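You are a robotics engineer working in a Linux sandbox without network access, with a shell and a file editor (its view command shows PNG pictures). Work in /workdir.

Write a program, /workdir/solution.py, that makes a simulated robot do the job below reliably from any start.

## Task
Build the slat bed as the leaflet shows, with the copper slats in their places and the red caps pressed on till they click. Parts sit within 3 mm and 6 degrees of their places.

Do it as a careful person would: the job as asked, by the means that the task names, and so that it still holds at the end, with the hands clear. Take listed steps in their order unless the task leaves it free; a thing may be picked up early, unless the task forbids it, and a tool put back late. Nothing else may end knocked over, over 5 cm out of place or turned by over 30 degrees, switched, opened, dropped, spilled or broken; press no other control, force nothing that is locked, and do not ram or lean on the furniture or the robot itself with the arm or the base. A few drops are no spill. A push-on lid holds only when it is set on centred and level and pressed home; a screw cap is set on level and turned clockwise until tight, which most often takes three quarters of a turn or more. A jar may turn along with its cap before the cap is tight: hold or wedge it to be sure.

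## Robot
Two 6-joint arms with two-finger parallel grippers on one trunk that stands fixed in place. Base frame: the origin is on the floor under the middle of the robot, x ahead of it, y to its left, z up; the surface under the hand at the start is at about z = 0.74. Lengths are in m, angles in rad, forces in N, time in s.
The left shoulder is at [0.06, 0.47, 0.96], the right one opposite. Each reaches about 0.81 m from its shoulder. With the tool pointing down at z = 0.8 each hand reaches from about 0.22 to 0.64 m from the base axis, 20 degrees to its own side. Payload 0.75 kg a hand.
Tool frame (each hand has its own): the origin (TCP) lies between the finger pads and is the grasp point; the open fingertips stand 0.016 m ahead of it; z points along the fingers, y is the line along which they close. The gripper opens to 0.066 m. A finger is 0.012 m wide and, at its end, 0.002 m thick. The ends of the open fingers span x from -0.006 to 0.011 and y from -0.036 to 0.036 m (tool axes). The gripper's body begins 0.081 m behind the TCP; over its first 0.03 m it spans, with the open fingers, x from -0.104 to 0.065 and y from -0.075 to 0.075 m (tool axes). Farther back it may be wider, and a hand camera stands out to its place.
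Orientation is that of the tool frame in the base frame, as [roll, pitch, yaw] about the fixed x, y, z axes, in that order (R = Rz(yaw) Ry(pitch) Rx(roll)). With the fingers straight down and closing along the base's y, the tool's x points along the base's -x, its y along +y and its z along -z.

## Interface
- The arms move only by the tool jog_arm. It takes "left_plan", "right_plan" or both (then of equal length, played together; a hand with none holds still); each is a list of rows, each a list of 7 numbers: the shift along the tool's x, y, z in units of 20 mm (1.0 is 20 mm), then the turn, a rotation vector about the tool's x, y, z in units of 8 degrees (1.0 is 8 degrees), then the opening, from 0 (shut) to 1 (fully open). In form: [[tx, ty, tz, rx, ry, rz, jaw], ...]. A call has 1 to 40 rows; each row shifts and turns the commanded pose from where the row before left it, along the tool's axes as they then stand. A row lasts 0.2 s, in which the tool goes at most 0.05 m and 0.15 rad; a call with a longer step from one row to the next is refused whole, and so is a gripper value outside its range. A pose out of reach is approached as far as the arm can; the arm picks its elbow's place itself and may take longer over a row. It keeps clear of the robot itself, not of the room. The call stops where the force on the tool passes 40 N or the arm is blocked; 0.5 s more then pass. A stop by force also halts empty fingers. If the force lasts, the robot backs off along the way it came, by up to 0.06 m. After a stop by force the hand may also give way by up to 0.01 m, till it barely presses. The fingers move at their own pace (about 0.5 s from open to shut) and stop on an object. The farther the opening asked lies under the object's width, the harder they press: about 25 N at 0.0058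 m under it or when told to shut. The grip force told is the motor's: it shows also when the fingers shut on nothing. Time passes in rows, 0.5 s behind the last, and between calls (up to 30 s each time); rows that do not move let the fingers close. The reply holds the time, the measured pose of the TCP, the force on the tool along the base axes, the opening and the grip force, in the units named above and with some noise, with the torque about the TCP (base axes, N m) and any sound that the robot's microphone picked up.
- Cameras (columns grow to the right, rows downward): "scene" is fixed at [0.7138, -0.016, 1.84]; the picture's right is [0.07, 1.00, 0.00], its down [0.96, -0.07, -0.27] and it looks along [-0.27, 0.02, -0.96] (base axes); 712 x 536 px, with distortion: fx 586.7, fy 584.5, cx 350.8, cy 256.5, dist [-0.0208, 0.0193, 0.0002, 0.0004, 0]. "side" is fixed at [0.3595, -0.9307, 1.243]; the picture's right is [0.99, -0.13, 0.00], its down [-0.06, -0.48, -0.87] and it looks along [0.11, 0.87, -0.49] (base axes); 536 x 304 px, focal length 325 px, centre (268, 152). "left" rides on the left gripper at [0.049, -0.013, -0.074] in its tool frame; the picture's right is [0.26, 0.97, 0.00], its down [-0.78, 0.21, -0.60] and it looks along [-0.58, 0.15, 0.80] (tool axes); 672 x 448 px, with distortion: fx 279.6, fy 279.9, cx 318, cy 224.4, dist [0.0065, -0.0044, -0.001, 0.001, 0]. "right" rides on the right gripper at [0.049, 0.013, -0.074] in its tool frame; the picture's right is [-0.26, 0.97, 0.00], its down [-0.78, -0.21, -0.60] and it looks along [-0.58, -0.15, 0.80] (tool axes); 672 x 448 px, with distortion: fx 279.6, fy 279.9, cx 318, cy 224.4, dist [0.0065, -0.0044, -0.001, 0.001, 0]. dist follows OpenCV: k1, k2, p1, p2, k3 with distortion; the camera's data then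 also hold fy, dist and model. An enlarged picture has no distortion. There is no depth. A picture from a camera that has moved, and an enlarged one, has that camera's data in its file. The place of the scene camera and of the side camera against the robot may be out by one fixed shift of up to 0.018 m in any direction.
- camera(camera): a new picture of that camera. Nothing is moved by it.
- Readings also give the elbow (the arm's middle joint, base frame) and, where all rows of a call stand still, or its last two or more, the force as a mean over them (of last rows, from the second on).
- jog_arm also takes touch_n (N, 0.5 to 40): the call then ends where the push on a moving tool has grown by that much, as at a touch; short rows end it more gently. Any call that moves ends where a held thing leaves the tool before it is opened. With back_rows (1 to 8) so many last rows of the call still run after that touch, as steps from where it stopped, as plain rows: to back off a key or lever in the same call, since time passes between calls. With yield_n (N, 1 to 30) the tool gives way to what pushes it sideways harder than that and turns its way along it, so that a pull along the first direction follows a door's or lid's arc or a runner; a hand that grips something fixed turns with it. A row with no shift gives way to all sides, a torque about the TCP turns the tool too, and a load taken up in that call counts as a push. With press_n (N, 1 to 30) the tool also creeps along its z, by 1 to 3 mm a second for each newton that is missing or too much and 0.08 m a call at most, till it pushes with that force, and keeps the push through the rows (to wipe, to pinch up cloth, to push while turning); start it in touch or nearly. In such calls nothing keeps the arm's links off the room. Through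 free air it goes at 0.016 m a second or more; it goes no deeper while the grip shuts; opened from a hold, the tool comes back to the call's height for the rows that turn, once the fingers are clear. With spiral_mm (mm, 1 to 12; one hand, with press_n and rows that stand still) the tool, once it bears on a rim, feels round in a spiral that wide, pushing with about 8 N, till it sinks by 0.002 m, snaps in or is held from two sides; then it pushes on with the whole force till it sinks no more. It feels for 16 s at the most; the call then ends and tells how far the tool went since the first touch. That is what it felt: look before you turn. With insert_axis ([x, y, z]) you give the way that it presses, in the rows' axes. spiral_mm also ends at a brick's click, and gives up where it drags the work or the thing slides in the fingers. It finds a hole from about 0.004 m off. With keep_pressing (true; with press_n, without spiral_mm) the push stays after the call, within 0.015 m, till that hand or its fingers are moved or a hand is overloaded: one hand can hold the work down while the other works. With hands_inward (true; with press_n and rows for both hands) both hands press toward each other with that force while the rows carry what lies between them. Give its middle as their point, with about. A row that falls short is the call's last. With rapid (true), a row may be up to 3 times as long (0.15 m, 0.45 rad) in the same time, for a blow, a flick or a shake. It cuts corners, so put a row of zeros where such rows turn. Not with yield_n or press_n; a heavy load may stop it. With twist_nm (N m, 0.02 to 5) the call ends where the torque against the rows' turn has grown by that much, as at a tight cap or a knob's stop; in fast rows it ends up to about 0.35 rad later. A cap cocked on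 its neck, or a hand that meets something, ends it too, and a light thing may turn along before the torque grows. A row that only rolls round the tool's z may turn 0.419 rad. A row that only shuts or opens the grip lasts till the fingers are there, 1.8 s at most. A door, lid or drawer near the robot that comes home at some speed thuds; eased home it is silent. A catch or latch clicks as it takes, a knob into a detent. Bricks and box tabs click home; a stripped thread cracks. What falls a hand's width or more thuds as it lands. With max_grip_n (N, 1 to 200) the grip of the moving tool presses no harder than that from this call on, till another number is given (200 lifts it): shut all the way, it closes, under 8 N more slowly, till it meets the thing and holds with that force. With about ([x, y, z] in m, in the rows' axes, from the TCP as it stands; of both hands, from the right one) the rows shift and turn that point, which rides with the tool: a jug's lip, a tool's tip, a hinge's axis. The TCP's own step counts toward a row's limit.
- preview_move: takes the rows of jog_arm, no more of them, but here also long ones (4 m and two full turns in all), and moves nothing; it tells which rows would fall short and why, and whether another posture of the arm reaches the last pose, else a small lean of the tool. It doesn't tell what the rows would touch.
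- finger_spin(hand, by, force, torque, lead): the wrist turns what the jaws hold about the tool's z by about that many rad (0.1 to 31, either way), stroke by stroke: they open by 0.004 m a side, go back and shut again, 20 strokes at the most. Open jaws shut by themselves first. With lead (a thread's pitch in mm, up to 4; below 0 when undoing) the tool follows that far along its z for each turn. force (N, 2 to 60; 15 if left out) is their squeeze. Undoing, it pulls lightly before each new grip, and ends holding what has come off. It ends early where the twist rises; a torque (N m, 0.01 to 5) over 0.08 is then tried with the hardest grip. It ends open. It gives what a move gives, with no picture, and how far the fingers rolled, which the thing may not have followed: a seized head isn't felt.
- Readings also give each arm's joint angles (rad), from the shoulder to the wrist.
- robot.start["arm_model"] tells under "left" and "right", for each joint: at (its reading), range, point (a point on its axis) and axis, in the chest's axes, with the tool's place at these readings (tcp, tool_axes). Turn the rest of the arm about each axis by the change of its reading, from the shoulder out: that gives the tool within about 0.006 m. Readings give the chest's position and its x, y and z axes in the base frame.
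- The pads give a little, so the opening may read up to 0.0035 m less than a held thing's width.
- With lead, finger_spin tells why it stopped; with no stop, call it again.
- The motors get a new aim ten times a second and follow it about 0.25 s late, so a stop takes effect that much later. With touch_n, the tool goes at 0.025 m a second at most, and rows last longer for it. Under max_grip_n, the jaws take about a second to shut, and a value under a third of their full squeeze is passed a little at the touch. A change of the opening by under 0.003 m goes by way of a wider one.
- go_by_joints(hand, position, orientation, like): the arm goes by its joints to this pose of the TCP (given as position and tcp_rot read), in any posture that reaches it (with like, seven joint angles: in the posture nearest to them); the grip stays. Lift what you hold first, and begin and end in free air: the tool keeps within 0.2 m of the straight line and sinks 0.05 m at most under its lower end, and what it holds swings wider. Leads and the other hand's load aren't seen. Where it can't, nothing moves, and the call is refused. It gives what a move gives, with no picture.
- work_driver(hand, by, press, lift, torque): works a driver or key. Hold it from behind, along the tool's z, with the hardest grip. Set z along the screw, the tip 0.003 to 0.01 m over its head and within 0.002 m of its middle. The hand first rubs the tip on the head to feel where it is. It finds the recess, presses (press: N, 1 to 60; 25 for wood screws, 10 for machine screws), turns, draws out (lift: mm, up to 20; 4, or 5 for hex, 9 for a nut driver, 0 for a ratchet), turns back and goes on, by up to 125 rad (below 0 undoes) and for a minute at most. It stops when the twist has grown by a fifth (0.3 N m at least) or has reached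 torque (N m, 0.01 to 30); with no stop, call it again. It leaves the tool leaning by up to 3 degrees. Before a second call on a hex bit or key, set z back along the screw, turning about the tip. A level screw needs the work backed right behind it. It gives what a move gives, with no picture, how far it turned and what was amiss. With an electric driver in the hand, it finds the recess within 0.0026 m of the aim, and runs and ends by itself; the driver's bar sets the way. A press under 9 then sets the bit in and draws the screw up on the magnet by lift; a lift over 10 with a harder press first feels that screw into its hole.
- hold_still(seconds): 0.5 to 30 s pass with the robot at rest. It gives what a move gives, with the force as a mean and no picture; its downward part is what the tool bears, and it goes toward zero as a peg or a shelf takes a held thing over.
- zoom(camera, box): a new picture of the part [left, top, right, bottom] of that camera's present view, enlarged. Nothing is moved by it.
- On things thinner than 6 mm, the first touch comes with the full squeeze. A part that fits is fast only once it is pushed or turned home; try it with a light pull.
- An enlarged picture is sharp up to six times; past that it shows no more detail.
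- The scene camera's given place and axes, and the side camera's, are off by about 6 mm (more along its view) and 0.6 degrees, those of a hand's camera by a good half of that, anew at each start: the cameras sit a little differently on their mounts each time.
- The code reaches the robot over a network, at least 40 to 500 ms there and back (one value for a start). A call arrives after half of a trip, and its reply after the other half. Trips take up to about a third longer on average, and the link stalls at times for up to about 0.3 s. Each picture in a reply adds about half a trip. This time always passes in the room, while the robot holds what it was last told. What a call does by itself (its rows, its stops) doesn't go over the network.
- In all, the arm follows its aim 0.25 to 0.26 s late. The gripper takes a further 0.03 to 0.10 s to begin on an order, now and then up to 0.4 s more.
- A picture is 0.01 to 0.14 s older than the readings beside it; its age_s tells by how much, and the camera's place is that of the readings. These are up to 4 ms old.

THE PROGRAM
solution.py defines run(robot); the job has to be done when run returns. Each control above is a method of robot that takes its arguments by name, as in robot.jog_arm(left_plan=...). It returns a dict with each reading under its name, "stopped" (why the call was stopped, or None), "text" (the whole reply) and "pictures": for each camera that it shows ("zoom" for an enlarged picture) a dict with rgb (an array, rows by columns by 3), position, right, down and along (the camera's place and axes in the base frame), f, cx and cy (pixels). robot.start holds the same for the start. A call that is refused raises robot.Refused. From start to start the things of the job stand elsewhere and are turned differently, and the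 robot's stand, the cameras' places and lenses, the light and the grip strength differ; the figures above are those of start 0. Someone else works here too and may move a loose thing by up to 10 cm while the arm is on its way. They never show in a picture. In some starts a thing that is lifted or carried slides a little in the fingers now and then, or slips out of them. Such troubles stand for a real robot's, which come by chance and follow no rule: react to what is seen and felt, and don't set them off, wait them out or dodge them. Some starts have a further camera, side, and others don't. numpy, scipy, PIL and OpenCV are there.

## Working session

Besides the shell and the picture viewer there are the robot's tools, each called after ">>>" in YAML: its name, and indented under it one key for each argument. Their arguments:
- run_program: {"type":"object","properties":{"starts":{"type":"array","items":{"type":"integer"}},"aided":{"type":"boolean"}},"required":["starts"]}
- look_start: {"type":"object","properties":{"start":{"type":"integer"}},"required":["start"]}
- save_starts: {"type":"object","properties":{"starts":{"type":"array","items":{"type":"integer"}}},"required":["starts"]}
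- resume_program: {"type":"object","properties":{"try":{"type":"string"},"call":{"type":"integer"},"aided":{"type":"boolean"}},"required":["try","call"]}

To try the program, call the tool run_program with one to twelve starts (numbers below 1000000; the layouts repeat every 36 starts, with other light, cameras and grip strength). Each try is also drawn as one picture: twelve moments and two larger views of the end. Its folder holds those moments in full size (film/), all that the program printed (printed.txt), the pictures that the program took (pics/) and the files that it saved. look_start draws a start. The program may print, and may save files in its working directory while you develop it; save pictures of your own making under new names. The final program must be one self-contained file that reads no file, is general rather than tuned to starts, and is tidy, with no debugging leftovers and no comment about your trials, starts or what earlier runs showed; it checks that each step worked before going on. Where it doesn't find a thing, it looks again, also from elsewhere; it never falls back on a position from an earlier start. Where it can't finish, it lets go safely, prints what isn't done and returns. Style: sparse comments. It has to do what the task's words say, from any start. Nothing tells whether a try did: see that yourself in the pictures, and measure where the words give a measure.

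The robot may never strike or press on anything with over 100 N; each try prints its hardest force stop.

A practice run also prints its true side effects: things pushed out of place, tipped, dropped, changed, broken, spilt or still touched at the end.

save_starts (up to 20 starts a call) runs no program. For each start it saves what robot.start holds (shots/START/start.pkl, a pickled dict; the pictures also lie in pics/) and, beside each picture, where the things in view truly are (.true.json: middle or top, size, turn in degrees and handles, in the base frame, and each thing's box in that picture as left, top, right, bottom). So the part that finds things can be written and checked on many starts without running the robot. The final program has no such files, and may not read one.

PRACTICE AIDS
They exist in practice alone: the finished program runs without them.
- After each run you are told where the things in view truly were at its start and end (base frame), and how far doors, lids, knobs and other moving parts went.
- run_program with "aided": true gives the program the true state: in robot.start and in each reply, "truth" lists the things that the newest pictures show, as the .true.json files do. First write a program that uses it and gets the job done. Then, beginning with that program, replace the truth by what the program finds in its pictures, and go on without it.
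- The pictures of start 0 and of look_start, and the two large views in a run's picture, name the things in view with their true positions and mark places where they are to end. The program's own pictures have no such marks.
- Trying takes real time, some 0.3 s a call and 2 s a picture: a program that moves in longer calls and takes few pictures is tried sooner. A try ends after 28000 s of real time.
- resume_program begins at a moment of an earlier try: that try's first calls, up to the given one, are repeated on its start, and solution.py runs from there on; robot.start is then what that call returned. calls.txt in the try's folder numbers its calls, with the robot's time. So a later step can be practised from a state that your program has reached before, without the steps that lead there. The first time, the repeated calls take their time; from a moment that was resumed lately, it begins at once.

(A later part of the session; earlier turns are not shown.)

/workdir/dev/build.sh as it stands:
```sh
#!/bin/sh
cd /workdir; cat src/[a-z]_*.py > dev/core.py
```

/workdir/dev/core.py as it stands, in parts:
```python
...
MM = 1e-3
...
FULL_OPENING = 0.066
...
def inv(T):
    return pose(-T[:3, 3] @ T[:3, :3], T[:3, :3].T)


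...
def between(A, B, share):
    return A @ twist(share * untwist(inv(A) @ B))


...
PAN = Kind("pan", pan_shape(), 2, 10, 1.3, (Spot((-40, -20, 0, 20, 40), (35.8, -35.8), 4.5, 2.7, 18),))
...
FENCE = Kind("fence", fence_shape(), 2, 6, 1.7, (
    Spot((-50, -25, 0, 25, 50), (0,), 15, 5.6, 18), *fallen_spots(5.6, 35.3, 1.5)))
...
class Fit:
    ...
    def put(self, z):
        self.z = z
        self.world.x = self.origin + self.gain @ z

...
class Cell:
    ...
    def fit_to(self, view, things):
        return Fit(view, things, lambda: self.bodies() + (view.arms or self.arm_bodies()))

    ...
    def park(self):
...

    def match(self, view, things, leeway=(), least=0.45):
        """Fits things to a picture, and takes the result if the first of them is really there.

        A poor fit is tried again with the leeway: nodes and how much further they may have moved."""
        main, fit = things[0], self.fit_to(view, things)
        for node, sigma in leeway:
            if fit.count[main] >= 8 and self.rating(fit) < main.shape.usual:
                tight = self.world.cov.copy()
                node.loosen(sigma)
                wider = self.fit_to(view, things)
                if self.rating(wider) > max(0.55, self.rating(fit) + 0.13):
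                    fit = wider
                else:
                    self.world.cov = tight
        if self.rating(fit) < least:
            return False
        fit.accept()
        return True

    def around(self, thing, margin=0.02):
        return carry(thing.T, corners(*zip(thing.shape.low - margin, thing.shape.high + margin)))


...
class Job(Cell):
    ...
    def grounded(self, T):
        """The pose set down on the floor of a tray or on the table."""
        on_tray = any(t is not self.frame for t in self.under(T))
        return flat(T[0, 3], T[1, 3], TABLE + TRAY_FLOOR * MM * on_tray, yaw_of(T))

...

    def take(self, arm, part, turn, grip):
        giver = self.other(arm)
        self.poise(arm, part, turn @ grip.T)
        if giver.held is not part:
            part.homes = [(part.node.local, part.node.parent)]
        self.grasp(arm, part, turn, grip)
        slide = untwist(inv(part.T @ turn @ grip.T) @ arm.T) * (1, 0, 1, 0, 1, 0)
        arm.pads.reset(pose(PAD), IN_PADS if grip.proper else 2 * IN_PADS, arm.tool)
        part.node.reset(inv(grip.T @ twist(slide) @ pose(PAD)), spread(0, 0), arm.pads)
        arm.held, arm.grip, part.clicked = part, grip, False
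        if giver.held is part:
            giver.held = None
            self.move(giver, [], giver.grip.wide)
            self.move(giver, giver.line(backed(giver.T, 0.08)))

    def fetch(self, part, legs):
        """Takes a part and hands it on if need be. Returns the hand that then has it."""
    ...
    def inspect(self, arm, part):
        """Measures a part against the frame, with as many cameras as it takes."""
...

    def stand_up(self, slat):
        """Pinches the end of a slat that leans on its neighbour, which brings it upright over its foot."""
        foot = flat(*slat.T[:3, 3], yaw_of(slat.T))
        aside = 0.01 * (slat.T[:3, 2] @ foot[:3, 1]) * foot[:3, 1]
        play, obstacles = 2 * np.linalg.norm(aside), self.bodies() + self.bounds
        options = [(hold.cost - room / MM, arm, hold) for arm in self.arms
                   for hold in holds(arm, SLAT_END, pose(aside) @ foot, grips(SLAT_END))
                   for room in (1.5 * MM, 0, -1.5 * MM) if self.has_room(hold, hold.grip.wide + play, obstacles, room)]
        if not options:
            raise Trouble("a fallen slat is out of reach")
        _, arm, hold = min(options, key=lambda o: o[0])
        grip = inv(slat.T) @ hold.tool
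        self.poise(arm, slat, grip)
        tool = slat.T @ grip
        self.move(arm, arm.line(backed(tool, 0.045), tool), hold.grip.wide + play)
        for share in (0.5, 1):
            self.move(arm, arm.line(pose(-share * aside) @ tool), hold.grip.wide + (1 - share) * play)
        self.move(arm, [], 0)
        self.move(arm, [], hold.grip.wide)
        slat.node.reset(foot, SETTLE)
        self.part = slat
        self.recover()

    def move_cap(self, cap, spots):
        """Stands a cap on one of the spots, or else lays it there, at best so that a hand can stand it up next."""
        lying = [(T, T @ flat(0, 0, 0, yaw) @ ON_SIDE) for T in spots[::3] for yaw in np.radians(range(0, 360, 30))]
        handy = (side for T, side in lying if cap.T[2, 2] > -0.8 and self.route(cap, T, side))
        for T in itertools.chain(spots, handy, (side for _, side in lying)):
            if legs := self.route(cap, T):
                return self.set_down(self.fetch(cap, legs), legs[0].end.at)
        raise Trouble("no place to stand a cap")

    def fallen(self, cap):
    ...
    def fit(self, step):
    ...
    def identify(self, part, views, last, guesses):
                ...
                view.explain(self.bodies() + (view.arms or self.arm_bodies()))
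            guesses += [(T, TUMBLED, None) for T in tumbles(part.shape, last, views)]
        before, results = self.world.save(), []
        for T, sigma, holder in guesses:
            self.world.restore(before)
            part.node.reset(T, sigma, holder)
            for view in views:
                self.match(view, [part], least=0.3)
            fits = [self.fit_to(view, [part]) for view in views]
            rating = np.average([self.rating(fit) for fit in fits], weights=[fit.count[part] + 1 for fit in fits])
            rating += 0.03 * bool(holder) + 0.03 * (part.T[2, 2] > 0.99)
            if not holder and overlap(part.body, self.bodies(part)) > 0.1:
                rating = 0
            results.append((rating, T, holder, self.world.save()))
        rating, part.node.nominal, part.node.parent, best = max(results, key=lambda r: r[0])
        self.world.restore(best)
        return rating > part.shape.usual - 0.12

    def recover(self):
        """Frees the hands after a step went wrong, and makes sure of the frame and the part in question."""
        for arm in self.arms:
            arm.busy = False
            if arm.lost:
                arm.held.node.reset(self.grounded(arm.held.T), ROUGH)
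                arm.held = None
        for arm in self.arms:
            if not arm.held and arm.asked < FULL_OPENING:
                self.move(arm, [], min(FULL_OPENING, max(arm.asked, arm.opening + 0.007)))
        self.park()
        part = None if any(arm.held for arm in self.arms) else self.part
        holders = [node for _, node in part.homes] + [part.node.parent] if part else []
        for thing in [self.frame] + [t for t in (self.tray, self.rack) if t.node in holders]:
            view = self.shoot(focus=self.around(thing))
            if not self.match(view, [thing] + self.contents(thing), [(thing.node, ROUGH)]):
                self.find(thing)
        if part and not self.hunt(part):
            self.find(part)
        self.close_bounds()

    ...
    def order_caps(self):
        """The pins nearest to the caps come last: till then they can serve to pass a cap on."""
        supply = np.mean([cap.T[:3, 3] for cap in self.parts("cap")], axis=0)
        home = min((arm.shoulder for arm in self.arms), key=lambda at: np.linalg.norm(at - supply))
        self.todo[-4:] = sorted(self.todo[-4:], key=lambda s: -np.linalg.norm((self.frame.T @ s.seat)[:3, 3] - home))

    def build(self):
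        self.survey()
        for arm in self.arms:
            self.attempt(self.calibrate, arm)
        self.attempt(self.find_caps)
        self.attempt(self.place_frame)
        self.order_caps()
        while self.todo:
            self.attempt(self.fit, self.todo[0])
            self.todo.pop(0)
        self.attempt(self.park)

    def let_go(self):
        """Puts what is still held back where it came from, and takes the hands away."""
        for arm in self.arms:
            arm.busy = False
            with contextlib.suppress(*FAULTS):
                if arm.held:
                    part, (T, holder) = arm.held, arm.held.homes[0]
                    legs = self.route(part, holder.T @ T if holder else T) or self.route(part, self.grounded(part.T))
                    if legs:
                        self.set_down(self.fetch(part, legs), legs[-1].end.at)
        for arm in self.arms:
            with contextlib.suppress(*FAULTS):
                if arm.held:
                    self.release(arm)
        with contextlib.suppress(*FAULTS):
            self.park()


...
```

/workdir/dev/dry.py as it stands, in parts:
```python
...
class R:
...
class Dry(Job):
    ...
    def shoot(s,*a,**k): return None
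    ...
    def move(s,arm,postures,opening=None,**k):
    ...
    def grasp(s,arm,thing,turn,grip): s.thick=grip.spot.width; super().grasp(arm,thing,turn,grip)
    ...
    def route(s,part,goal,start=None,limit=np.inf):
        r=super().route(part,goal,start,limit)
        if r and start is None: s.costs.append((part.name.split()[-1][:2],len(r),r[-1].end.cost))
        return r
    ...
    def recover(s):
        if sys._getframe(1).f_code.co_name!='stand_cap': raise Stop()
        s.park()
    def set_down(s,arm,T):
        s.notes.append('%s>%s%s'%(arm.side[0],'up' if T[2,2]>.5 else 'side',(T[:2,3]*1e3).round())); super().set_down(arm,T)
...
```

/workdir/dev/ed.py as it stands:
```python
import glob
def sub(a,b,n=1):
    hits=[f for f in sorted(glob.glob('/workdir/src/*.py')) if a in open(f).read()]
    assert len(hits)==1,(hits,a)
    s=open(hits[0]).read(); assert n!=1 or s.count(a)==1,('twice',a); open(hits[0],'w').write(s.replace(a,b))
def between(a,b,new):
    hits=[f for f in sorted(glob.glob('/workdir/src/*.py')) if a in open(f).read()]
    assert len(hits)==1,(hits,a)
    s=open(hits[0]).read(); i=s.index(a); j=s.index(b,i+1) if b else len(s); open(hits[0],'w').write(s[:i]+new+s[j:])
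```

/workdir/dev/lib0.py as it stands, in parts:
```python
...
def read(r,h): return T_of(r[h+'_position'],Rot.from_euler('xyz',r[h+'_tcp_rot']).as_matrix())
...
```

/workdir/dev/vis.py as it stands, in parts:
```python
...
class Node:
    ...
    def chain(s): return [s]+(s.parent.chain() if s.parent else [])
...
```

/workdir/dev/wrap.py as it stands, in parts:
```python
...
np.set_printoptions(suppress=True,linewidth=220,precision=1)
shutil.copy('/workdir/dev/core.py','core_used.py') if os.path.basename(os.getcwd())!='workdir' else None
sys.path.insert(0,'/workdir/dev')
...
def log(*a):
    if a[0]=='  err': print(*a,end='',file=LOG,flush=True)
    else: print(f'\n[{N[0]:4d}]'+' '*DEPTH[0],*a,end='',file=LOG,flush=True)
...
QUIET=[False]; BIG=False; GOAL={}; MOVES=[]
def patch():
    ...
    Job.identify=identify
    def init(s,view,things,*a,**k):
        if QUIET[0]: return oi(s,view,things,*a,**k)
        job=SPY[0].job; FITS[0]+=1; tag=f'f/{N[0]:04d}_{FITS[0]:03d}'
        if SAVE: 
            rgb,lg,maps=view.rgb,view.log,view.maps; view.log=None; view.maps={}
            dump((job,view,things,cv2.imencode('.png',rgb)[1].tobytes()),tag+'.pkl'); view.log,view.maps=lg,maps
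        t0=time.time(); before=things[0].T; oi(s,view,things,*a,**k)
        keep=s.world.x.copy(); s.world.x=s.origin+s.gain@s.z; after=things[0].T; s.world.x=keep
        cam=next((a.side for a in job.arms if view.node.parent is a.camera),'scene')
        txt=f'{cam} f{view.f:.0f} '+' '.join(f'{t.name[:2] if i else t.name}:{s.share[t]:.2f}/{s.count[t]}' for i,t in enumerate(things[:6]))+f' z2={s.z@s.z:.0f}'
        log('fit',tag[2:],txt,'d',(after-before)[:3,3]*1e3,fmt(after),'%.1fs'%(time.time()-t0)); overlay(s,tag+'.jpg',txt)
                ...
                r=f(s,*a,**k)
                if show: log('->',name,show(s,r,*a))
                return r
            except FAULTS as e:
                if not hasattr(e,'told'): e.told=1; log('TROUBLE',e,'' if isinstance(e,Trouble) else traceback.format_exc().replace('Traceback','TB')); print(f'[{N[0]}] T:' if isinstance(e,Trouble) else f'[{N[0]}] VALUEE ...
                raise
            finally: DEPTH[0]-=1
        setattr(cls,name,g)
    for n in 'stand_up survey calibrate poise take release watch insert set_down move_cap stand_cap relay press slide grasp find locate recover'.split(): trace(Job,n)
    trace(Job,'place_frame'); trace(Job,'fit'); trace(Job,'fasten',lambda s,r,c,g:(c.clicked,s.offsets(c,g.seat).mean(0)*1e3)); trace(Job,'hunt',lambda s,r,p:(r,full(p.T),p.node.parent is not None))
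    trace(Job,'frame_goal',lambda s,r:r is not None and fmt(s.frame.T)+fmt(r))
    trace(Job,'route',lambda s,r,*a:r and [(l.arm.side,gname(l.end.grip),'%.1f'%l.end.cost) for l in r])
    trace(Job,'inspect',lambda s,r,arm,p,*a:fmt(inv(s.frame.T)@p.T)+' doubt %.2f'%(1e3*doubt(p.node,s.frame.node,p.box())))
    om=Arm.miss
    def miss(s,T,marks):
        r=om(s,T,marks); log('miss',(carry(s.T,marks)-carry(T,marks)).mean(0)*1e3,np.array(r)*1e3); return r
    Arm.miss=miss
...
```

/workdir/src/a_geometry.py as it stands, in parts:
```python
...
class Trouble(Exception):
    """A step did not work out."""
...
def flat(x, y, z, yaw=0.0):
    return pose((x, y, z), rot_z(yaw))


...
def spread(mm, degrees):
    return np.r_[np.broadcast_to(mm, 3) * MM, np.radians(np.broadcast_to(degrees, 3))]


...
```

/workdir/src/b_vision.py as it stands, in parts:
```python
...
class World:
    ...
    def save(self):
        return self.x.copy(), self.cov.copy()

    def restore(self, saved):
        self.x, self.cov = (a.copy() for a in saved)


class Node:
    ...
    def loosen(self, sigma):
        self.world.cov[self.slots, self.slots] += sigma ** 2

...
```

```bash
cd /workdir; sed -n 150,433p src/a_geometry.py
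```

```text
    def line(self, points, closed=False):
        points = np.array(points, float) * MM
        self.edges += list(zip(points, np.roll(points, -1, 0)))[:None if closed else -1]

    def solid(self, points):
        self.hulls.append(np.array(points, float) * MM)

    def prism(self, near, far):
        self.line(near, True)
        self.line(far, True)
        for pair in zip(near, far):
            self.line(pair)

    def plate(self, profile, thickness):
        self.prism(*([(x, y, z) for x, z in profile] for y in (-thickness / 2, thickness / 2)))

    def block(self, near, far):
        self.prism(near, far)
        self.solid(near + far)

    def post(self, x, y, radius, z0, z1):
        self.posts.append(np.array([x, y, radius, z0, z1]) * MM)
        self.solid(circle(x, y, z0, radius, 8) + circle(x, y, z1, radius, 8))

    def done(self):
        self.edges = np.array(self.edges)
        planes = [np.unique(ConvexHull(h).equations.round(7), axis=0) for h in self.hulls]
        most = max(map(len, planes))
        self.planes = np.array([np.resize(p, (most, 4)) for p in planes])
        vertices = np.vstack(self.hulls)
        self.low, self.high = vertices.min(0), vertices.max(0)
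        self.box = corners(*zip(self.low, self.high))
        self.vertices = vertices
        self.skin = np.vstack([vertices, along_edges(self.edges, 5 * MM)[0]])
        return self


FLOOR, BLOCK_TOP, PIN_TOP, COMB_Y, PIN_X, PIN_Y = 6.9, 49.4, 66, 54, 143, 76
COMB_BASE, COMB_TOP, NOTCH_FLOOR, FENCE_BASE, CAP_TOP = 9.1, 38.3, 20.5, 4.5, 16.8
CAP_REST = 56.5                 # where a cap comes to rest on its pin before it is pressed
NOTCHES = (np.arange(10) - 4.5) * PITCH
TRAY_SIZE, TRAY_FLOOR, HOLDER_FLOOR, TRAY_COMBS = (170, 137.5), 5, 9, (107.5, 77.5)
RACK_SIZE = (100, 138.5)


def frame_shape():
    s = Shape()
    length, width, wall, inner, block = 152, 90, 43.2, 86.4, (136.2, 148)
    s.line(rectangle(-length, length, -width, width, 2.9), True)
    s.line(rectangle(-block[0], block[0], -inner, inner, FLOOR), True)
    s.solid(corners((-length, length), (-width, width), (0, FLOOR)))
    near, far, top, bevel = COMB_Y - 2.5, COMB_Y + 2.5, BLOCK_TOP, 2
    middle = [(-near, FLOOR), (-near, top - bevel), (bevel - near, top), (near - bevel, top),
              (near, top - bevel), (near, FLOOR)]
    outer = [(far, FLOOR), (far, top - bevel), (far + bevel, top), (86, top), (86, FLOOR)]
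    for e in (1, -1):
        s.line([(-length, e * width, 2.9), (-length, e * width, wall), (length, e * width, wall),
                (length, e * width, 2.9)])
        s.line([(-block[0], e * inner, wall), (block[0], e * inner, wall)])
        s.line([(e * length, -inner, 45.4), (e * length, inner, 45.4)])
        s.solid(corners((-length, length), (e * width, e * inner), (0, wall)))
        s.solid(corners((e * length, e * block[1]), (-inner, inner), (0, 45.4)))
        for profile in (middle, outer, [(-y, z) for y, z in outer]):
            s.line([(e * block[0], y, z) for y, z in profile])
            s.line([(e * block[1], y, z) for y, z in profile[1:-1]])
            for y, z in profile[1:-1]:
                s.line([(e * x, y, z) for x in block])
            s.solid([(e * x, y, z) for y, z in profile for x in block])
        for y in (PIN_Y, -PIN_Y):
            s.post(e * PIN_X, y, 3.5, top, PIN_TOP - 1.1)
            s.line(circle(e * PIN_X, y, PIN_TOP - 1.1, 3.5, 12), True)
            s.line(circle(e * PIN_X, y, PIN_TOP, 2.4, 8), True)
    return s.done()


def pan_shape():
    s = Shape()
    s.usual = 0.5
    s.line(rounded(100, 37, 6, 19), True)
    s.line(rounded(97.5, 34.5, 4, 19), True)
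    s.line(rounded(100, 37, 6, 0.5), True)
    s.solid(corners((-97, 97), (-34, 34), (0, 2)))
    for e in (1, -1):
        s.solid(corners((-94, 94), (e * 34.7, e * 36.8), (0, 19)))
        s.solid(corners((e * 97.7, e * 99.8), (-31, 31), (0, 19)))
    return s.done()


def comb_shape():
    s = Shape()
    length, top, bevel = 147, COMB_TOP, 2
    profile = [(length, top), (length, bevel), (length - bevel, 0), (bevel - length, 0),
               (-length, bevel), (-length, top)]
    for x in NOTCHES:
        profile += [(x - 4, top), (x - 2, top - bevel), (x - 2, NOTCH_FLOOR), (x + 2, NOTCH_FLOOR),
                    (x + 2, top - bevel), (x + 4, top)]
    s.plate(profile, 4)
    s.solid(corners((bevel - length, length - bevel), (-2, 2), (0, NOTCH_FLOOR)))
    for a, b in zip(np.r_[-length, NOTCHES + 2], np.r_[NOTCHES - 2, length]):
        tooth = [(a, bevel), (b, bevel), (a, top - bevel), (b, top - bevel), (a + bevel, top), (b - bevel, top)]
        s.solid([(x, y, z) for x, z in tooth for y in (-2, 2)])
    return s.done()


def slat_shape():
    s = Shape()
    half = [(83, 0), (85, 2), (85, 19.2), (64, 19.2), (64, 37.6), (62, 39.6)]
    s.plate(half + [(-x, z) for x, z in half[::-1]], 2.6)
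    for piece in (half[:3], [(64, 0)] + half[4:]):
        s.solid([(e * x, y, z) for x, z in piece for e in (1, -1) for y in (-1.3, 1.3)])
    return s.done()


def fence_shape():
    s = Shape()
    s.block(rectangle(-152, 152, -10, 10, 0), rectangle(-152, 152, -10, 10, FENCE_BASE))
    s.block(rectangle(-104.6, 104.6, -2.8, 2.8, FENCE_BASE), rectangle(-104.6, 104.6, -2.8, 2.8, 35.3))
    for x in (PIN_X, -PIN_X):
        s.line(circle(x, 0, FENCE_BASE, 4.3, 12), True)
    return s.done()


def cap_shape():
    s = Shape()
    s.usual = 0.6
    s.post(0, 0, 8, 0, CAP_TOP - 0.8)
    for z, radius in ((CAP_TOP - 0.8, 8), (11, 8), (0, 8), (0, 3.7)):
        s.line(circle(0, 0, z, radius, 16), True)
    return s.done()


def tray_shape(size, holders):
    s = Shape()
    x, y = size
    s.line(rounded(x, y, 12, 9), True)
    s.line(rounded(x - 4, y - 4, 8, 9), True)
    s.solid(corners((4 - x, x - 4), (4 - y, y - 4), (0, TRAY_FLOOR)))
    for e in (1, -1):
        s.solid(corners((12 - x, x - 12), (e * (y - 4), e * y), (0, 9)))
        s.solid(corners((e * (x - 4), e * x), (12 - y, y - 12), (0, 9)))
        s.solid(corners((e * (holders[0] - 5), e * (holders[0] + 5)), holders[1:], (TRAY_FLOOR, 20)))
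    return s.done()


@functools.lru_cache(None)
def finger_shape(opening_mm):
    s = Shape()
    g = opening_mm / 2
    levels = [(16.5, -3, 10, 0, 2.5), (0, -9, 13, 0, 9), (-22, -18, 18, 1.5, 20), (-46, -29, 31, 4, 29),
              (-75, -24, 24, 6, 29)]
    for e in (1, -1):
        faces = [rectangle(x0, x1, e * (g + y0), e * (g + y1), z) for z, x0, x1, y0, y1 in levels]
        for near, far in zip(faces, faces[1:]):
            s.block(near, far)
    return s.done()


def hand_shape():
    s = Shape()
    s.block(rectangle(-24, 24, -78, 78, -73), rectangle(-36, 33, -78, 78, -102))
    s.block(rectangle(-42, 42, -40, 40, -102), rectangle(-42, 42, -42, 42, -235))
    s.block(rectangle(-110, -40, -27, 27, -92), rectangle(-120, -40, -27, 27, -122))
    s.block(rectangle(-120, -40, -27, 27, -122), rectangle(-82, -40, -27, 27, -141))
    s.block(rectangle(42, 62, -27, 27, -70), rectangle(24, 68, -27, 27, -94))
    return s.done()


def link_shape():
    s = Shape()
    s.block(rectangle(-45, 45, -50, 50, -45), rectangle(-40, 40, -42, 42, 300))
    return s.done()


def backdrop_shape():
    """Space kept free for what stands behind the work."""
    s = Shape()
    s.block(rectangle(0, 300, 0, 1000, 0), rectangle(130, 300, 0, 1000, 330))
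    return s.done()


def kerb_shape():
    """Space kept free for what lies beside the work."""
    s = Shape()
    s.block(rectangle(250, 900, -150, 150, 0), rectangle(250, 900, -150, 150, 60))
    return s.done()


def sweep_shape():
    """The frame with room for the fingers that slide it."""
    s = Shape()
    s.block(rectangle(-160, 160, -98, 98, 0), rectangle(-160, 160, -98, 98, 60))
    return s.done()


FRAME, HAND, LINK = frame_shape(), hand_shape(), link_shape()
BACKDROP, KERB, SWEEP = backdrop_shape(), kerb_shape(), sweep_shape()
TRAY, RACK = tray_shape(TRAY_SIZE, (100, 65, 120)), tray_shape(RACK_SIZE, (50, -128, 128))

# Where a part may be gripped: places along and across it, height of the fingertips, width between them and
# how much wider they open. roll turns all that about the part's length, heading the hand alone about the upright;
# push: how far the fingers feel for the ground.
Spot = namedtuple("Spot", "offsets walls tip width wide cost roll push heading", defaults=(0, 0, 0, 0))
# turns: symmetry; slack: opening added to let it go; weight in N
Kind = namedtuple("Kind", "name shape turns slack weight spots")
MAKESHIFT = 4                   # cost of the spots that serve to pick up a fallen part


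def fallen_spots(thickness, height, tip, offsets=(-26, 0, 26)):
    """A pinch at the very top, for a part that stands close to another, and grips for one that lies flat."""
    return (*(Spot((x,), (0,), height - 8.5, thickness, 6, MAKESHIFT + abs(x) / 6) for x in (-26, -13, 0, 13, 26)),
            *(Spot(offsets, (e * height / 2,), tip, height, 14, MAKESHIFT, e * np.pi / 2, 5.5) for e in (1, -1)))


PAN = Kind("pan", pan_shape(), 2, 10, 1.3, (Spot((-40, -20, 0, 20, 40), (35.8, -35.8), 4.5, 2.7, 18),))
COMB = Kind("comb", comb_shape(), 2, 7, 3.2, (
    Spot((-26, 0, 26), (0,), 16, 4, 16), Spot((-26, 26), (0,), 19, 4, 15, 0.3), *fallen_spots(4, COMB_TOP, 0.5)))
SLAT = Kind("slat", slat_shape(), 2, 7, 1.2, (
    Spot((-40, -27, -14, 0, 14, 27, 40), (0,), 18, 2.6, 13), *fallen_spots(2.6, 39.6, 1.2, (-48, -26, 0, 26, 48))))
FENCE = Kind("fence", fence_shape(), 2, 6, 1.7, (
    Spot((-50, -25, 0, 25, 50), (0,), 15, 5.6, 18), *fallen_spots(5.6, 35.3, 1.5)))
CAP = Kind("cap", cap_shape(), 12, 10, 0, (
    *(Spot((0,), (0,), tip, 16, 20, cost) for tip, cost in ((3, 0), (7, 1), (10.6, 3))),
    Spot((-3.5,), (0,), 4, 16, 20, 3.5),
    *(Spot((0,), (CAP_TOP / 2,), tip, 16, 16, MAKESHIFT + (tip > -4), np.pi / 2, 0, heading)
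      for tip in (-4, -2.5) for heading in (0, np.pi / 2, -np.pi / 2)),
    Spot((-3.5,), (0,), 4 - CAP_TOP, 16, 20, MAKESHIFT, np.pi)))
ON_SIDE = pose((-CAP_TOP / 2 * MM, 0, 0.008), rot_y(np.pi / 2))
ON_HEAD = pose((0, 0, CAP_TOP * MM), rot_x(np.pi))
LONG_WALL = Kind("wall", FRAME, 2, 10, 0, (Spot((-110, -75, -40, 0, 40, 75, 110), (88.2, -88.2), 20, 3.6, 18),))
END_WALL = Kind("end", FRAME, 2, 10, 0, (Spot((-32, 0, 32), (144, -144), 27, 16, 18),))
SLAT_END = Kind("slat", SLAT.shape, 2, 7, 0, tuple(Spot((-77, -81), (0,), tip, 2.6, 6, tip / 6) for tip in (3, 6, 9)))


def depths(shape, points):
    """About how far points in a shape's frame lie outside it."""
    planes = shape.planes.reshape(-1, 4)
    return (points @ planes[:, :3].T + planes[:, 3]).reshape(len(points), *shape.planes.shape[:2]).max(2).min(1)


def distance_to(shape, T, points, limit):
    local = (points - T[:3, 3]) @ T[:3, :3]
    local = local[((local > shape.low - limit) & (local < shape.high + limit)).all(1)]
    return depths(shape, local).min(initial=limit)


def gap(these, those, limit=0.02):
    """Least distance, up to the limit, between two lists of (shape, pose)."""
    for (a, A), (b, B) in itertools.product(these, those):
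        box = carry(inv(A) @ B, b.box)
        if (box.min(0) < a.high + limit).all() and (box.max(0) > a.low - limit).all():
            limit = min(distance_to(a, A, carry(B, b.skin), limit), distance_to(b, B, carry(A, a.skin), limit))
            if limit <= 0:
                break
    return limit


def overlap(body, others):
    """Share of a body's skin that lies inside other bodies, their floors apart."""
    points = carry(body[1], body[0].skin)
    inside = np.any([depths(shape, carry(inv(T), points)) < 0 for shape, T in others], axis=0)
    return np.mean(inside & (points[:, 2] > TABLE + 0.012))


def lowest(bodies):
    return min((shape.vertices @ T[2, :3]).min() + T[2, 3] for shape, T in bodies)


def hidden(eye, points, bodies):
    """Which points the bodies hide from the eye."""
    out = np.zeros(len(points), bool)
    for shape, T in bodies:
        origin, rays = (eye - T[:3, 3]) @ T[:3, :3], (points - eye) @ T[:3, :3] + 1e-12
        a, b = (shape.low - origin) / rays, (shape.high - origin) / rays
        enter, leave = np.minimum(a, b).max(1), np.maximum(a, b).min(1)
        near = np.flatnonzero(~out & (np.maximum(enter, 0) < np.minimum(leave, 1)))
        if len(near):
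            height = shape.planes[..., :3] @ origin + shape.planes[..., 3] + 0.35 * MM
            outside = height.max(1) > 0.004
            planes = shape.planes[outside]
            slope = (rays[near] @ planes[..., :3].reshape(-1, 3).T).reshape(len(near), *planes.shape[:2])
            t = -height[outside] / (slope + 1e-15)
            out[near] = (np.where(slope < 0, t, 0).max(2) < np.where(slope >= 0, t, 1).min(2)).any(1)
    return out
```

```bash
cd /workdir; cat > /tmp/e1.py <<'EOF'
from ed import *
sub('''    def take(self, arm, part, turn, grip):
''','''    def confirm(self, arm, part):
        """Makes sure that a loose part was not pushed along its length while the fingers came down on it."""
        views = [self.shoot(arm), self.shoot(focus=self.around(part, 0.1))]
        before, nominal, ratings = self.world.save(), part.node.nominal, {}
        for shift in range(-104, 105, 8):
            part.node.nominal = nominal @ flat(shift * MM, 0, 0)
            part.node.loosen(spread((2.5, 3, 0.5), (0.5, 0.3, 1.5)))
            ratings[shift] = self.agreement(views, part) + 0.1 * (shift == 0)
            self.world.restore(before)
        shift = max(ratings, key=ratings.get)
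        part.node.nominal = nominal @ flat(shift * MM, 0, 0)
        if shift:
            raise Trouble(f"the {part.name} has been moved")

    def take(self, arm, part, turn, grip):
''')
sub('''        self.grasp(arm, part, turn, grip)
        slide =''','''        self.grasp(arm, part, turn, grip)
        if part.node.parent is None and part.kind in (PAN, FENCE):
            self.confirm(arm, part)
        slide =''')
sub('''            fits = [self.fit_to(view, [part]) for view in views]
            rating = np.average([self.rating(fit) for fit in fits], weights=[fit.count[part] + 1 for fit in fits])
            rating += 0.03 * bool(holder) + 0.03 * (part.T[2, 2] > 0.99)
''','''            rating = self.agreement(views, part) + 0.03 * bool(holder) + 0.03 * (part.T[2, 2] > 0.99)
''')
sub('''    def match(self, view, things, leeway=(), least=0.45):
''','''    def agreement(self, views, thing):
        """How well a thing fits several pictures."""
        fits = [self.fit_to(view, [thing]) for view in views]
        return np.average([self.rating(fit) for fit in fits], weights=[fit.count[thing] + 1 for fit in fits])

    def match(self, view, things, leeway=(), least=0.45):
''')
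sub('''    def stand_up(self, slat):
''','''    def put(self, part, T):
        """Sets a part down in a pose, if there is a way."""
        if legs := self.route(part, T):
            self.set_down(self.fetch(part, legs), legs[-1].end.at)
        return bool(legs)

    def stand_up(self, slat):
''')
sub('''        for T in itertools.chain(spots, handy, (side for _, side in lying)):
            if legs := self.route(cap, T):
                return self.set_down(self.fetch(cap, legs), legs[0].end.at)
        raise Trouble("no place to stand a cap")
''','''        if not any(self.put(cap, T) for T in itertools.chain(spots, handy, (side for _, side in lying))):
            raise Trouble("no place to stand a cap")
''')
sub('''                    legs = self.route(part, holder.T @ T if holder else T) or self.route(part, self.grounded(part.T))
                    if legs:
                        self.set_down(self.fetch(part, legs), legs[-1].end.at)
''','''                    if not self.put(part, holder.T @ T if holder else T):
                        self.put(part, self.grounded(part.T))
''')
sub('''    def recover(self):
        """Frees the hands after a step went wrong, and makes sure of the frame and the part in question."""
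''','''    def recover(self, afresh=False):
        """Frees the hands after a step went wrong, and makes sure of the frame and the part in question.

        afresh: a part that came from the table or a tray's floor is put back, to be gripped anew."""
''')
sub('''                self.move(arm, [], min(FULL_OPENING, max(arm.asked, arm.opening + 0.007)))
        self.park()
''','''                self.move(arm, [], min(FULL_OPENING, max(arm.asked, arm.opening + 0.007)))
        self.park()
        for part in [arm.held for arm in self.arms if arm.held and afresh]:
            T, holder = part.homes[0]
            if holder is None and T[2, 2] > 0.99 and self.put(part, T):
                self.park()
''')
sub('''                    self.recover()
                return action(*args)''','''                    self.recover(afresh=len(troubles) % 2 == 0)
                return action(*args)''')
EOF
PYTHONPATH=$PYTHONPATH:dev python /tmp/e1.py && sh dev/build.sh; cat dev/solution_wrapper.py; cat dev/dq.sh; sed -n 1,80p dev/dry.py
```

```text
import sys
sys.path.insert(0, '/workdir/dev')
import wrap
def run(robot): wrap.run(robot)
#!/bin/sh
# dq.sh jitter layouts... : short dry run
j=$1; shift; J=$j PYTHONPATH=$PYTHONPATH:/workdir/dev python /workdir/dev/dry.py "$@" 2>&1 | sed 's/slide[12] ([^)]*)>([^)]*)//; s/r>up\[[^]]*\]//g; s/rows[0-9]*//; s/ [0-9]*s$//; s/Rpin//g; s/fakecap//; s/edge[-+0-9]*//; s/pa0.[0-9]//; s/ca0.[0-9]//; s/fe0.[0-9]//; s/  */ /g' | cut -c1-110 | tail -36 | tr '\n' '|' | cut -c1-1800; echo
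"""Kinematic dry run of the whole job on the saved layouts: planning only."""
import os
os.environ['OMP_NUM_THREADS']=os.environ['OPENBLAS_NUM_THREADS']='1'
import traceback,sys,pickle,time,collections; sys.path.insert(0,'/workdir/dev')
from core import *; import core; from lay import layout
np.set_printoptions(suppress=True,linewidth=220,precision=1)
def fmt(T): return '(%.0f %.0f %.0f)'%(*(T[:2,3]*1e3),np.degrees(yaw_of(T)))
class R:
    class Refused(Exception): pass
class Dry(Job):
    def __init__(s,n,jitter=0):
        r=R(); r.start=pickle.load(open(f'/workdir/shots/{n}/start.pkl','rb')); super().__init__(r)
        s.n=n; s.rows=0; s.notes=[]; s.costs=[]; s.hits=collections.Counter(); s.check=True; s.thick=0
        rng=np.random.default_rng(n+100*jitter)
        if jitter:
            for a in s.arms: s.world.x[a.joints.slots]=rng.normal(size=6)*[.005,.008,.008,.02,.04,.04]; s.world.x[a.base.slots]=rng.normal(size=6)*spread(4,.3)
    def survey(s):
        L=layout(s.n); v=View(s.pictures['scene'],s.scene); s.edge=Chart(v,0).table_edge(); s.adrift=False
        P=lambda a:flat(a[0],a[1],TABLE,np.radians(a[2]))
        c1=max(L['slat comb'],key=lambda a:a[1]); S=np.array(L['steel slat']+L['copper slat'])
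        s.frame=s.add('frame',FRAME,P(L['slat frame'][0]),ROUGH)
        s.tray=s.add('tray',TRAY,P(c1)@flat(0,-.1075,0),ROUGH); s.rack=s.add('rack',RACK,P((*S[:,:2].mean(0),S[0,2])),ROUGH)
        for y in TRAY_COMBS: s.add('comb',COMB.shape,seat(0,y,HOLDER_FLOOR),IN_HOLDER,COMB,s.tray.node)
        for i,y in enumerate(NOTCHES): s.add('copper slat' if i>5 else 'steel slat',SLAT.shape,seat(0,y,HOLDER_FLOOR),IN_HOLDER,SLAT,s.rack.node)
        s.bounds=[s.backdrop(s.frame.T[1,3]-.34)]
        s.add('pan',PAN.shape,s.grounded(P(L['slag pan'][0])),ROUGH,PAN)
        for f in L['fence']: s.add('fence',FENCE.shape,s.grounded(P(f)),ROUGH,FENCE)
        caps=list(pickle.load(open('/workdir/dev/caps.pkl','rb'))[s.n]); s.edge=min([.225,.275,.325,.375],key=lambda e:abs(e-s.edge))
        if s.n==10: caps.append(flat(.715,-.44,TABLE))
        for i in range(4-len(caps)): caps.append(s.grounded(s.tray.T@flat(-.1+.06*i,-.18,0))); s.notes.append('fakecap')
        for T in caps:
            T=flat(*T[:3,3],yaw_of(s.tray.T)); L=inv(s.tray.T)@T
            if T[2,3]<TABLE+.001:
                for k in (0,1):
                    if abs(L[1-k,3])<TRAY.high[1-k] and abs(L[k,3])<TRAY.high[k]+.009: L[k,3]=np.sign(L[k,3])*(TRAY.high[k]+.009)
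            s.add('cap',CAP.shape,s.tray.T@L,ROUGH,CAP)
        if os.environ.get('L'):
            rng=np.random.default_rng(s.n+int(os.environ['L'])*100); c=s.parts('cap')[0 if s.n==19 else rng.integers(4)]
            yaw=-1.4 if s.n==19 else rng.uniform(-np.pi,np.pi); head=s.n%4==0
            c.node.reset(flat(*c.T[:3,3],yaw)@(ON_HEAD if head else ON_SIDE),ROUGH); s.notes.append('HEAD' if head else 'LY%.0f'%np.degrees(yaw))
            s.todo=s.todo[:3]+s.todo[-6:]; s.things=[t for t in s.things if t.kind is not SLAT]
        s.close_bounds()
        for a in s.arms: a.joints.q=a.rest; a.aim_at(a.rest)
    def shoot(s,*a,**k): return None
    def match(s,*a,**k): return True
    def replay(s,arm,prior,*a): s.kept=s.world.x[arm.tool.slots]; return 1,prior
    def jump(s,arm,q): arm.joints.q=q
    def inspect(s,*a): pass
    def sits(s,part,step): return super().sits(part,step) or (sys._getframe(1).f_code.co_name=='verify' and abs(s.offsets(part,step.seat)[:,2]).max()<.004)
    def send(s,aims,wait=0,**k):
        for arm,a in aims.items():
            if len(a): arm.joints.q=a[-1]+trail(a[-1]).mean(0); arm.aim_at(a[-1])
        if s.part and sys._getframe(1).f_code.co_name=='press': s.part.clicked=True
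    def move(s,arm,postures,opening=None,**k):
        if opening is not None: arm.asked=opening; arm.opening=opening or s.thick*MM
        s.rows+=len(postures)+5
        who=sys._getframe(1).f_code.co_name
        if s.check and who in('travel',):
            for q in postures[::2]:
                B=arm.bodies(q,loaded=False)
                for t in s.things:
                    if t is not arm.held and t is not s.part and gap(B,[t.body],.001)<0: s.hits[t.name+':'+sys._getframe(2).f_code.co_name+str(len(s.todo))]+=1
        if len(postures): arm.joints.q=postures[-1]; arm.aim_at(postures[-1])
    def grasp(s,arm,thing,turn,grip): s.thick=grip.spot.width; super().grasp(arm,thing,turn,grip)
    def find_caps(s): pass
    def relay(s,cap,goal):
        r=super().relay(cap,goal); s.notes.append('Rnone' if not r else 'Rpin' if s.part.node.parent else 'Rtab'); return r
    def route(s,part,goal,start=None,limit=np.inf):
        r=super().route(part,goal,start,limit)
        if r and start is None: s.costs.append((part.name.split()[-1][:2],len(r),r[-1].end.cost))
        return r
    def slide(s,goal):
        team=s.sliding_grips(goal); s.notes.append(f"slide{len(team)} {fmt(s.frame.T)}>{fmt(goal)}"); start=s.frame.T
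        team=[(a,0,start@t@g.T) for a,t,g in team]
        for arm,_,tool in team: s.poise(arm,s.frame,inv(start)@tool); arm.busy=True
        s.frame.node.reset(goal,ROUGH)
        for arm,_,tool in team: arm.joints.q=arm.need(goal@inv(start)@tool); arm.opening=.022; s.move(arm,s.rise(arm)); arm.busy=False
    def recover(s):
        if sys._getframe(1).f_code.co_name!='stand_cap': raise Stop()
        s.park()
```

```bash
cd /workdir; cat > /tmp/e2.py <<'EOF'
from ed import *
between('''        before, nominal, ratings = self.world.save(), part.node.nominal, {}
''','''    def take(self, arm, part, turn, grip):''','''        before, ratings = self.world.save(), {}
        shifted = {s: part.T @ flat(s * MM, 0, 0) @ inv(part.T) @ part.node.nominal for s in range(-104, 105, 8)}
        for shift, part.node.nominal in shifted.items():
            part.node.loosen(spread((2.5, 3, 0.5), (0.5, 0.3, 1.5)))
            ratings[shift] = self.agreement(views, part) + 0.1 * (shift == 0)
            self.world.restore(before)
        shift = max(ratings, key=ratings.get)
        part.node.nominal = shifted[shift]
        if shift:
            raise Trouble(f"the {part.name} has been moved")

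''')
EOF
PYTHONPATH=$PYTHONPATH:dev python /tmp/e2.py && sh dev/build.sh; grep -n -A22 "def confirm" src/e_job.py
python - <<'EOF'
import re
p='/workdir/dev/wrap.py'; s=open(p).read()
s=s.replace('''    def init(s,view,things,*a,**k):
        if QUIET[0]''','''    oc=Job.confirm; oag=Job.agreement; RAT=[]
    def agreement(s,views,part):
        r=oag(s,views,part); RAT.append((r,views)); return r
    def confirm(s,arm,part):
        QUIET[0]=True; RAT.clear()
        try: oc(s,arm,part)
        finally:
            QUIET[0]=False; R=np.array([r for r,_ in RAT]); log('RATINGS',part.name,' '.join('%d'%(100*r) for r in R))
            if len(R): print('conf',part.name,'at0 %.2f best other %.2f @%d'%(R[13],np.delete(R,13).max(),np.delete(np.arange(-104,105,8),13)[np.delete(R,13).argmax()]))
            for v in RAT[0][1] if RAT else []: s.fit_to(v,[part])
    Job.agreement=agreement; Job.confirm=confirm
    def init(s,view,things,*a,**k):
        if QUIET[0]''')
s=s.replace("'stand_up survey","'confirm put stand_up survey")
open(p,'w').write(s)
p='/workdir/dev/dry.py'; s=open(p).read()
s=s.replace("    def inspect(s,*a): pass\n","    def inspect(s,*a): pass\n    def confirm(s,*a): pass\n").replace("def recover(s):","def recover(s,afresh=False):")
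open(p,'w').write(s)
# experiment patch
p='/workdir/dev/core.py'; s=open(p).read()
s=s.replace('''        self.order_caps()
        while self.todo:''','''        self.order_caps()
        self.todo = [s for s in self.todo if s.kind in (PAN, FENCE)]
        while self.todo:''')
s=s.replace('''            part.homes = [(part.node.local, part.node.parent)]
        self.grasp(''','''            if part.kind in (PAN, FENCE) and part.node.parent is None and not getattr(part, "bumped", 0):
                rng = np.random.default_rng(int(abs(part.T[0, 3]) * 1e7))
                part.bumped = rng.choice([-1, 1]) * rng.uniform(6, 85)
                print("INJECT", part.name, round(-part.bumped))
                part.node.nominal = part.T @ flat(part.bumped * MM, 0, 0) @ inv(part.T) @ part.node.nominal
            part.homes = [(part.node.local, part.node.parent)]
        self.grasp(''')
open(p,'w').write(s)
EOF
grep -c "INJECT" dev/core.py; cat solution.py
```

```text
345:    def confirm(self, arm, part):
346-        """Makes sure that a loose part was not pushed along its length while the fingers came down on it."""
347-        views = [self.shoot(arm), self.shoot(focus=self.around(part, 0.1))]
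348-        before, ratings = self.world.save(), {}
349-        shifted = {s: part.T @ flat(s * MM, 0, 0) @ inv(part.T) @ part.node.nominal for s in range(-104, 105, 8)}
350-        for shift, part.node.nominal in shifted.items():
351-            part.node.loosen(spread((2.5, 3, 0.5), (0.5, 0.3, 1.5)))
352-            ratings[shift] = self.agreement(views, part) + 0.1 * (shift == 0)
353-            self.world.restore(before)
354-        shift = max(ratings, key=ratings.get)
355-        part.node.nominal = shifted[shift]
356-        if shift:
357-            raise Trouble(f"the {part.name} has been moved")
358-
359-    def take(self, arm, part, turn, grip):
360-        giver = self.other(arm)
361-        self.poise(arm, part, turn @ grip.T)
362-        if giver.held is not part:
363-            part.homes = [(part.node.local, part.node.parent)]
364-        self.grasp(arm, part, turn, grip)
365-        if part.node.parent is None and part.kind in (PAN, FENCE):
366-            self.confirm(arm, part)
367-        slide = untwist(inv(part.T @ turn @ grip.T) @ arm.T) * (1, 0, 1, 0, 1, 0)
1
import sys
sys.path.insert(0, '/workdir/dev')
import wrap
def run(robot): wrap.run(robot)
```

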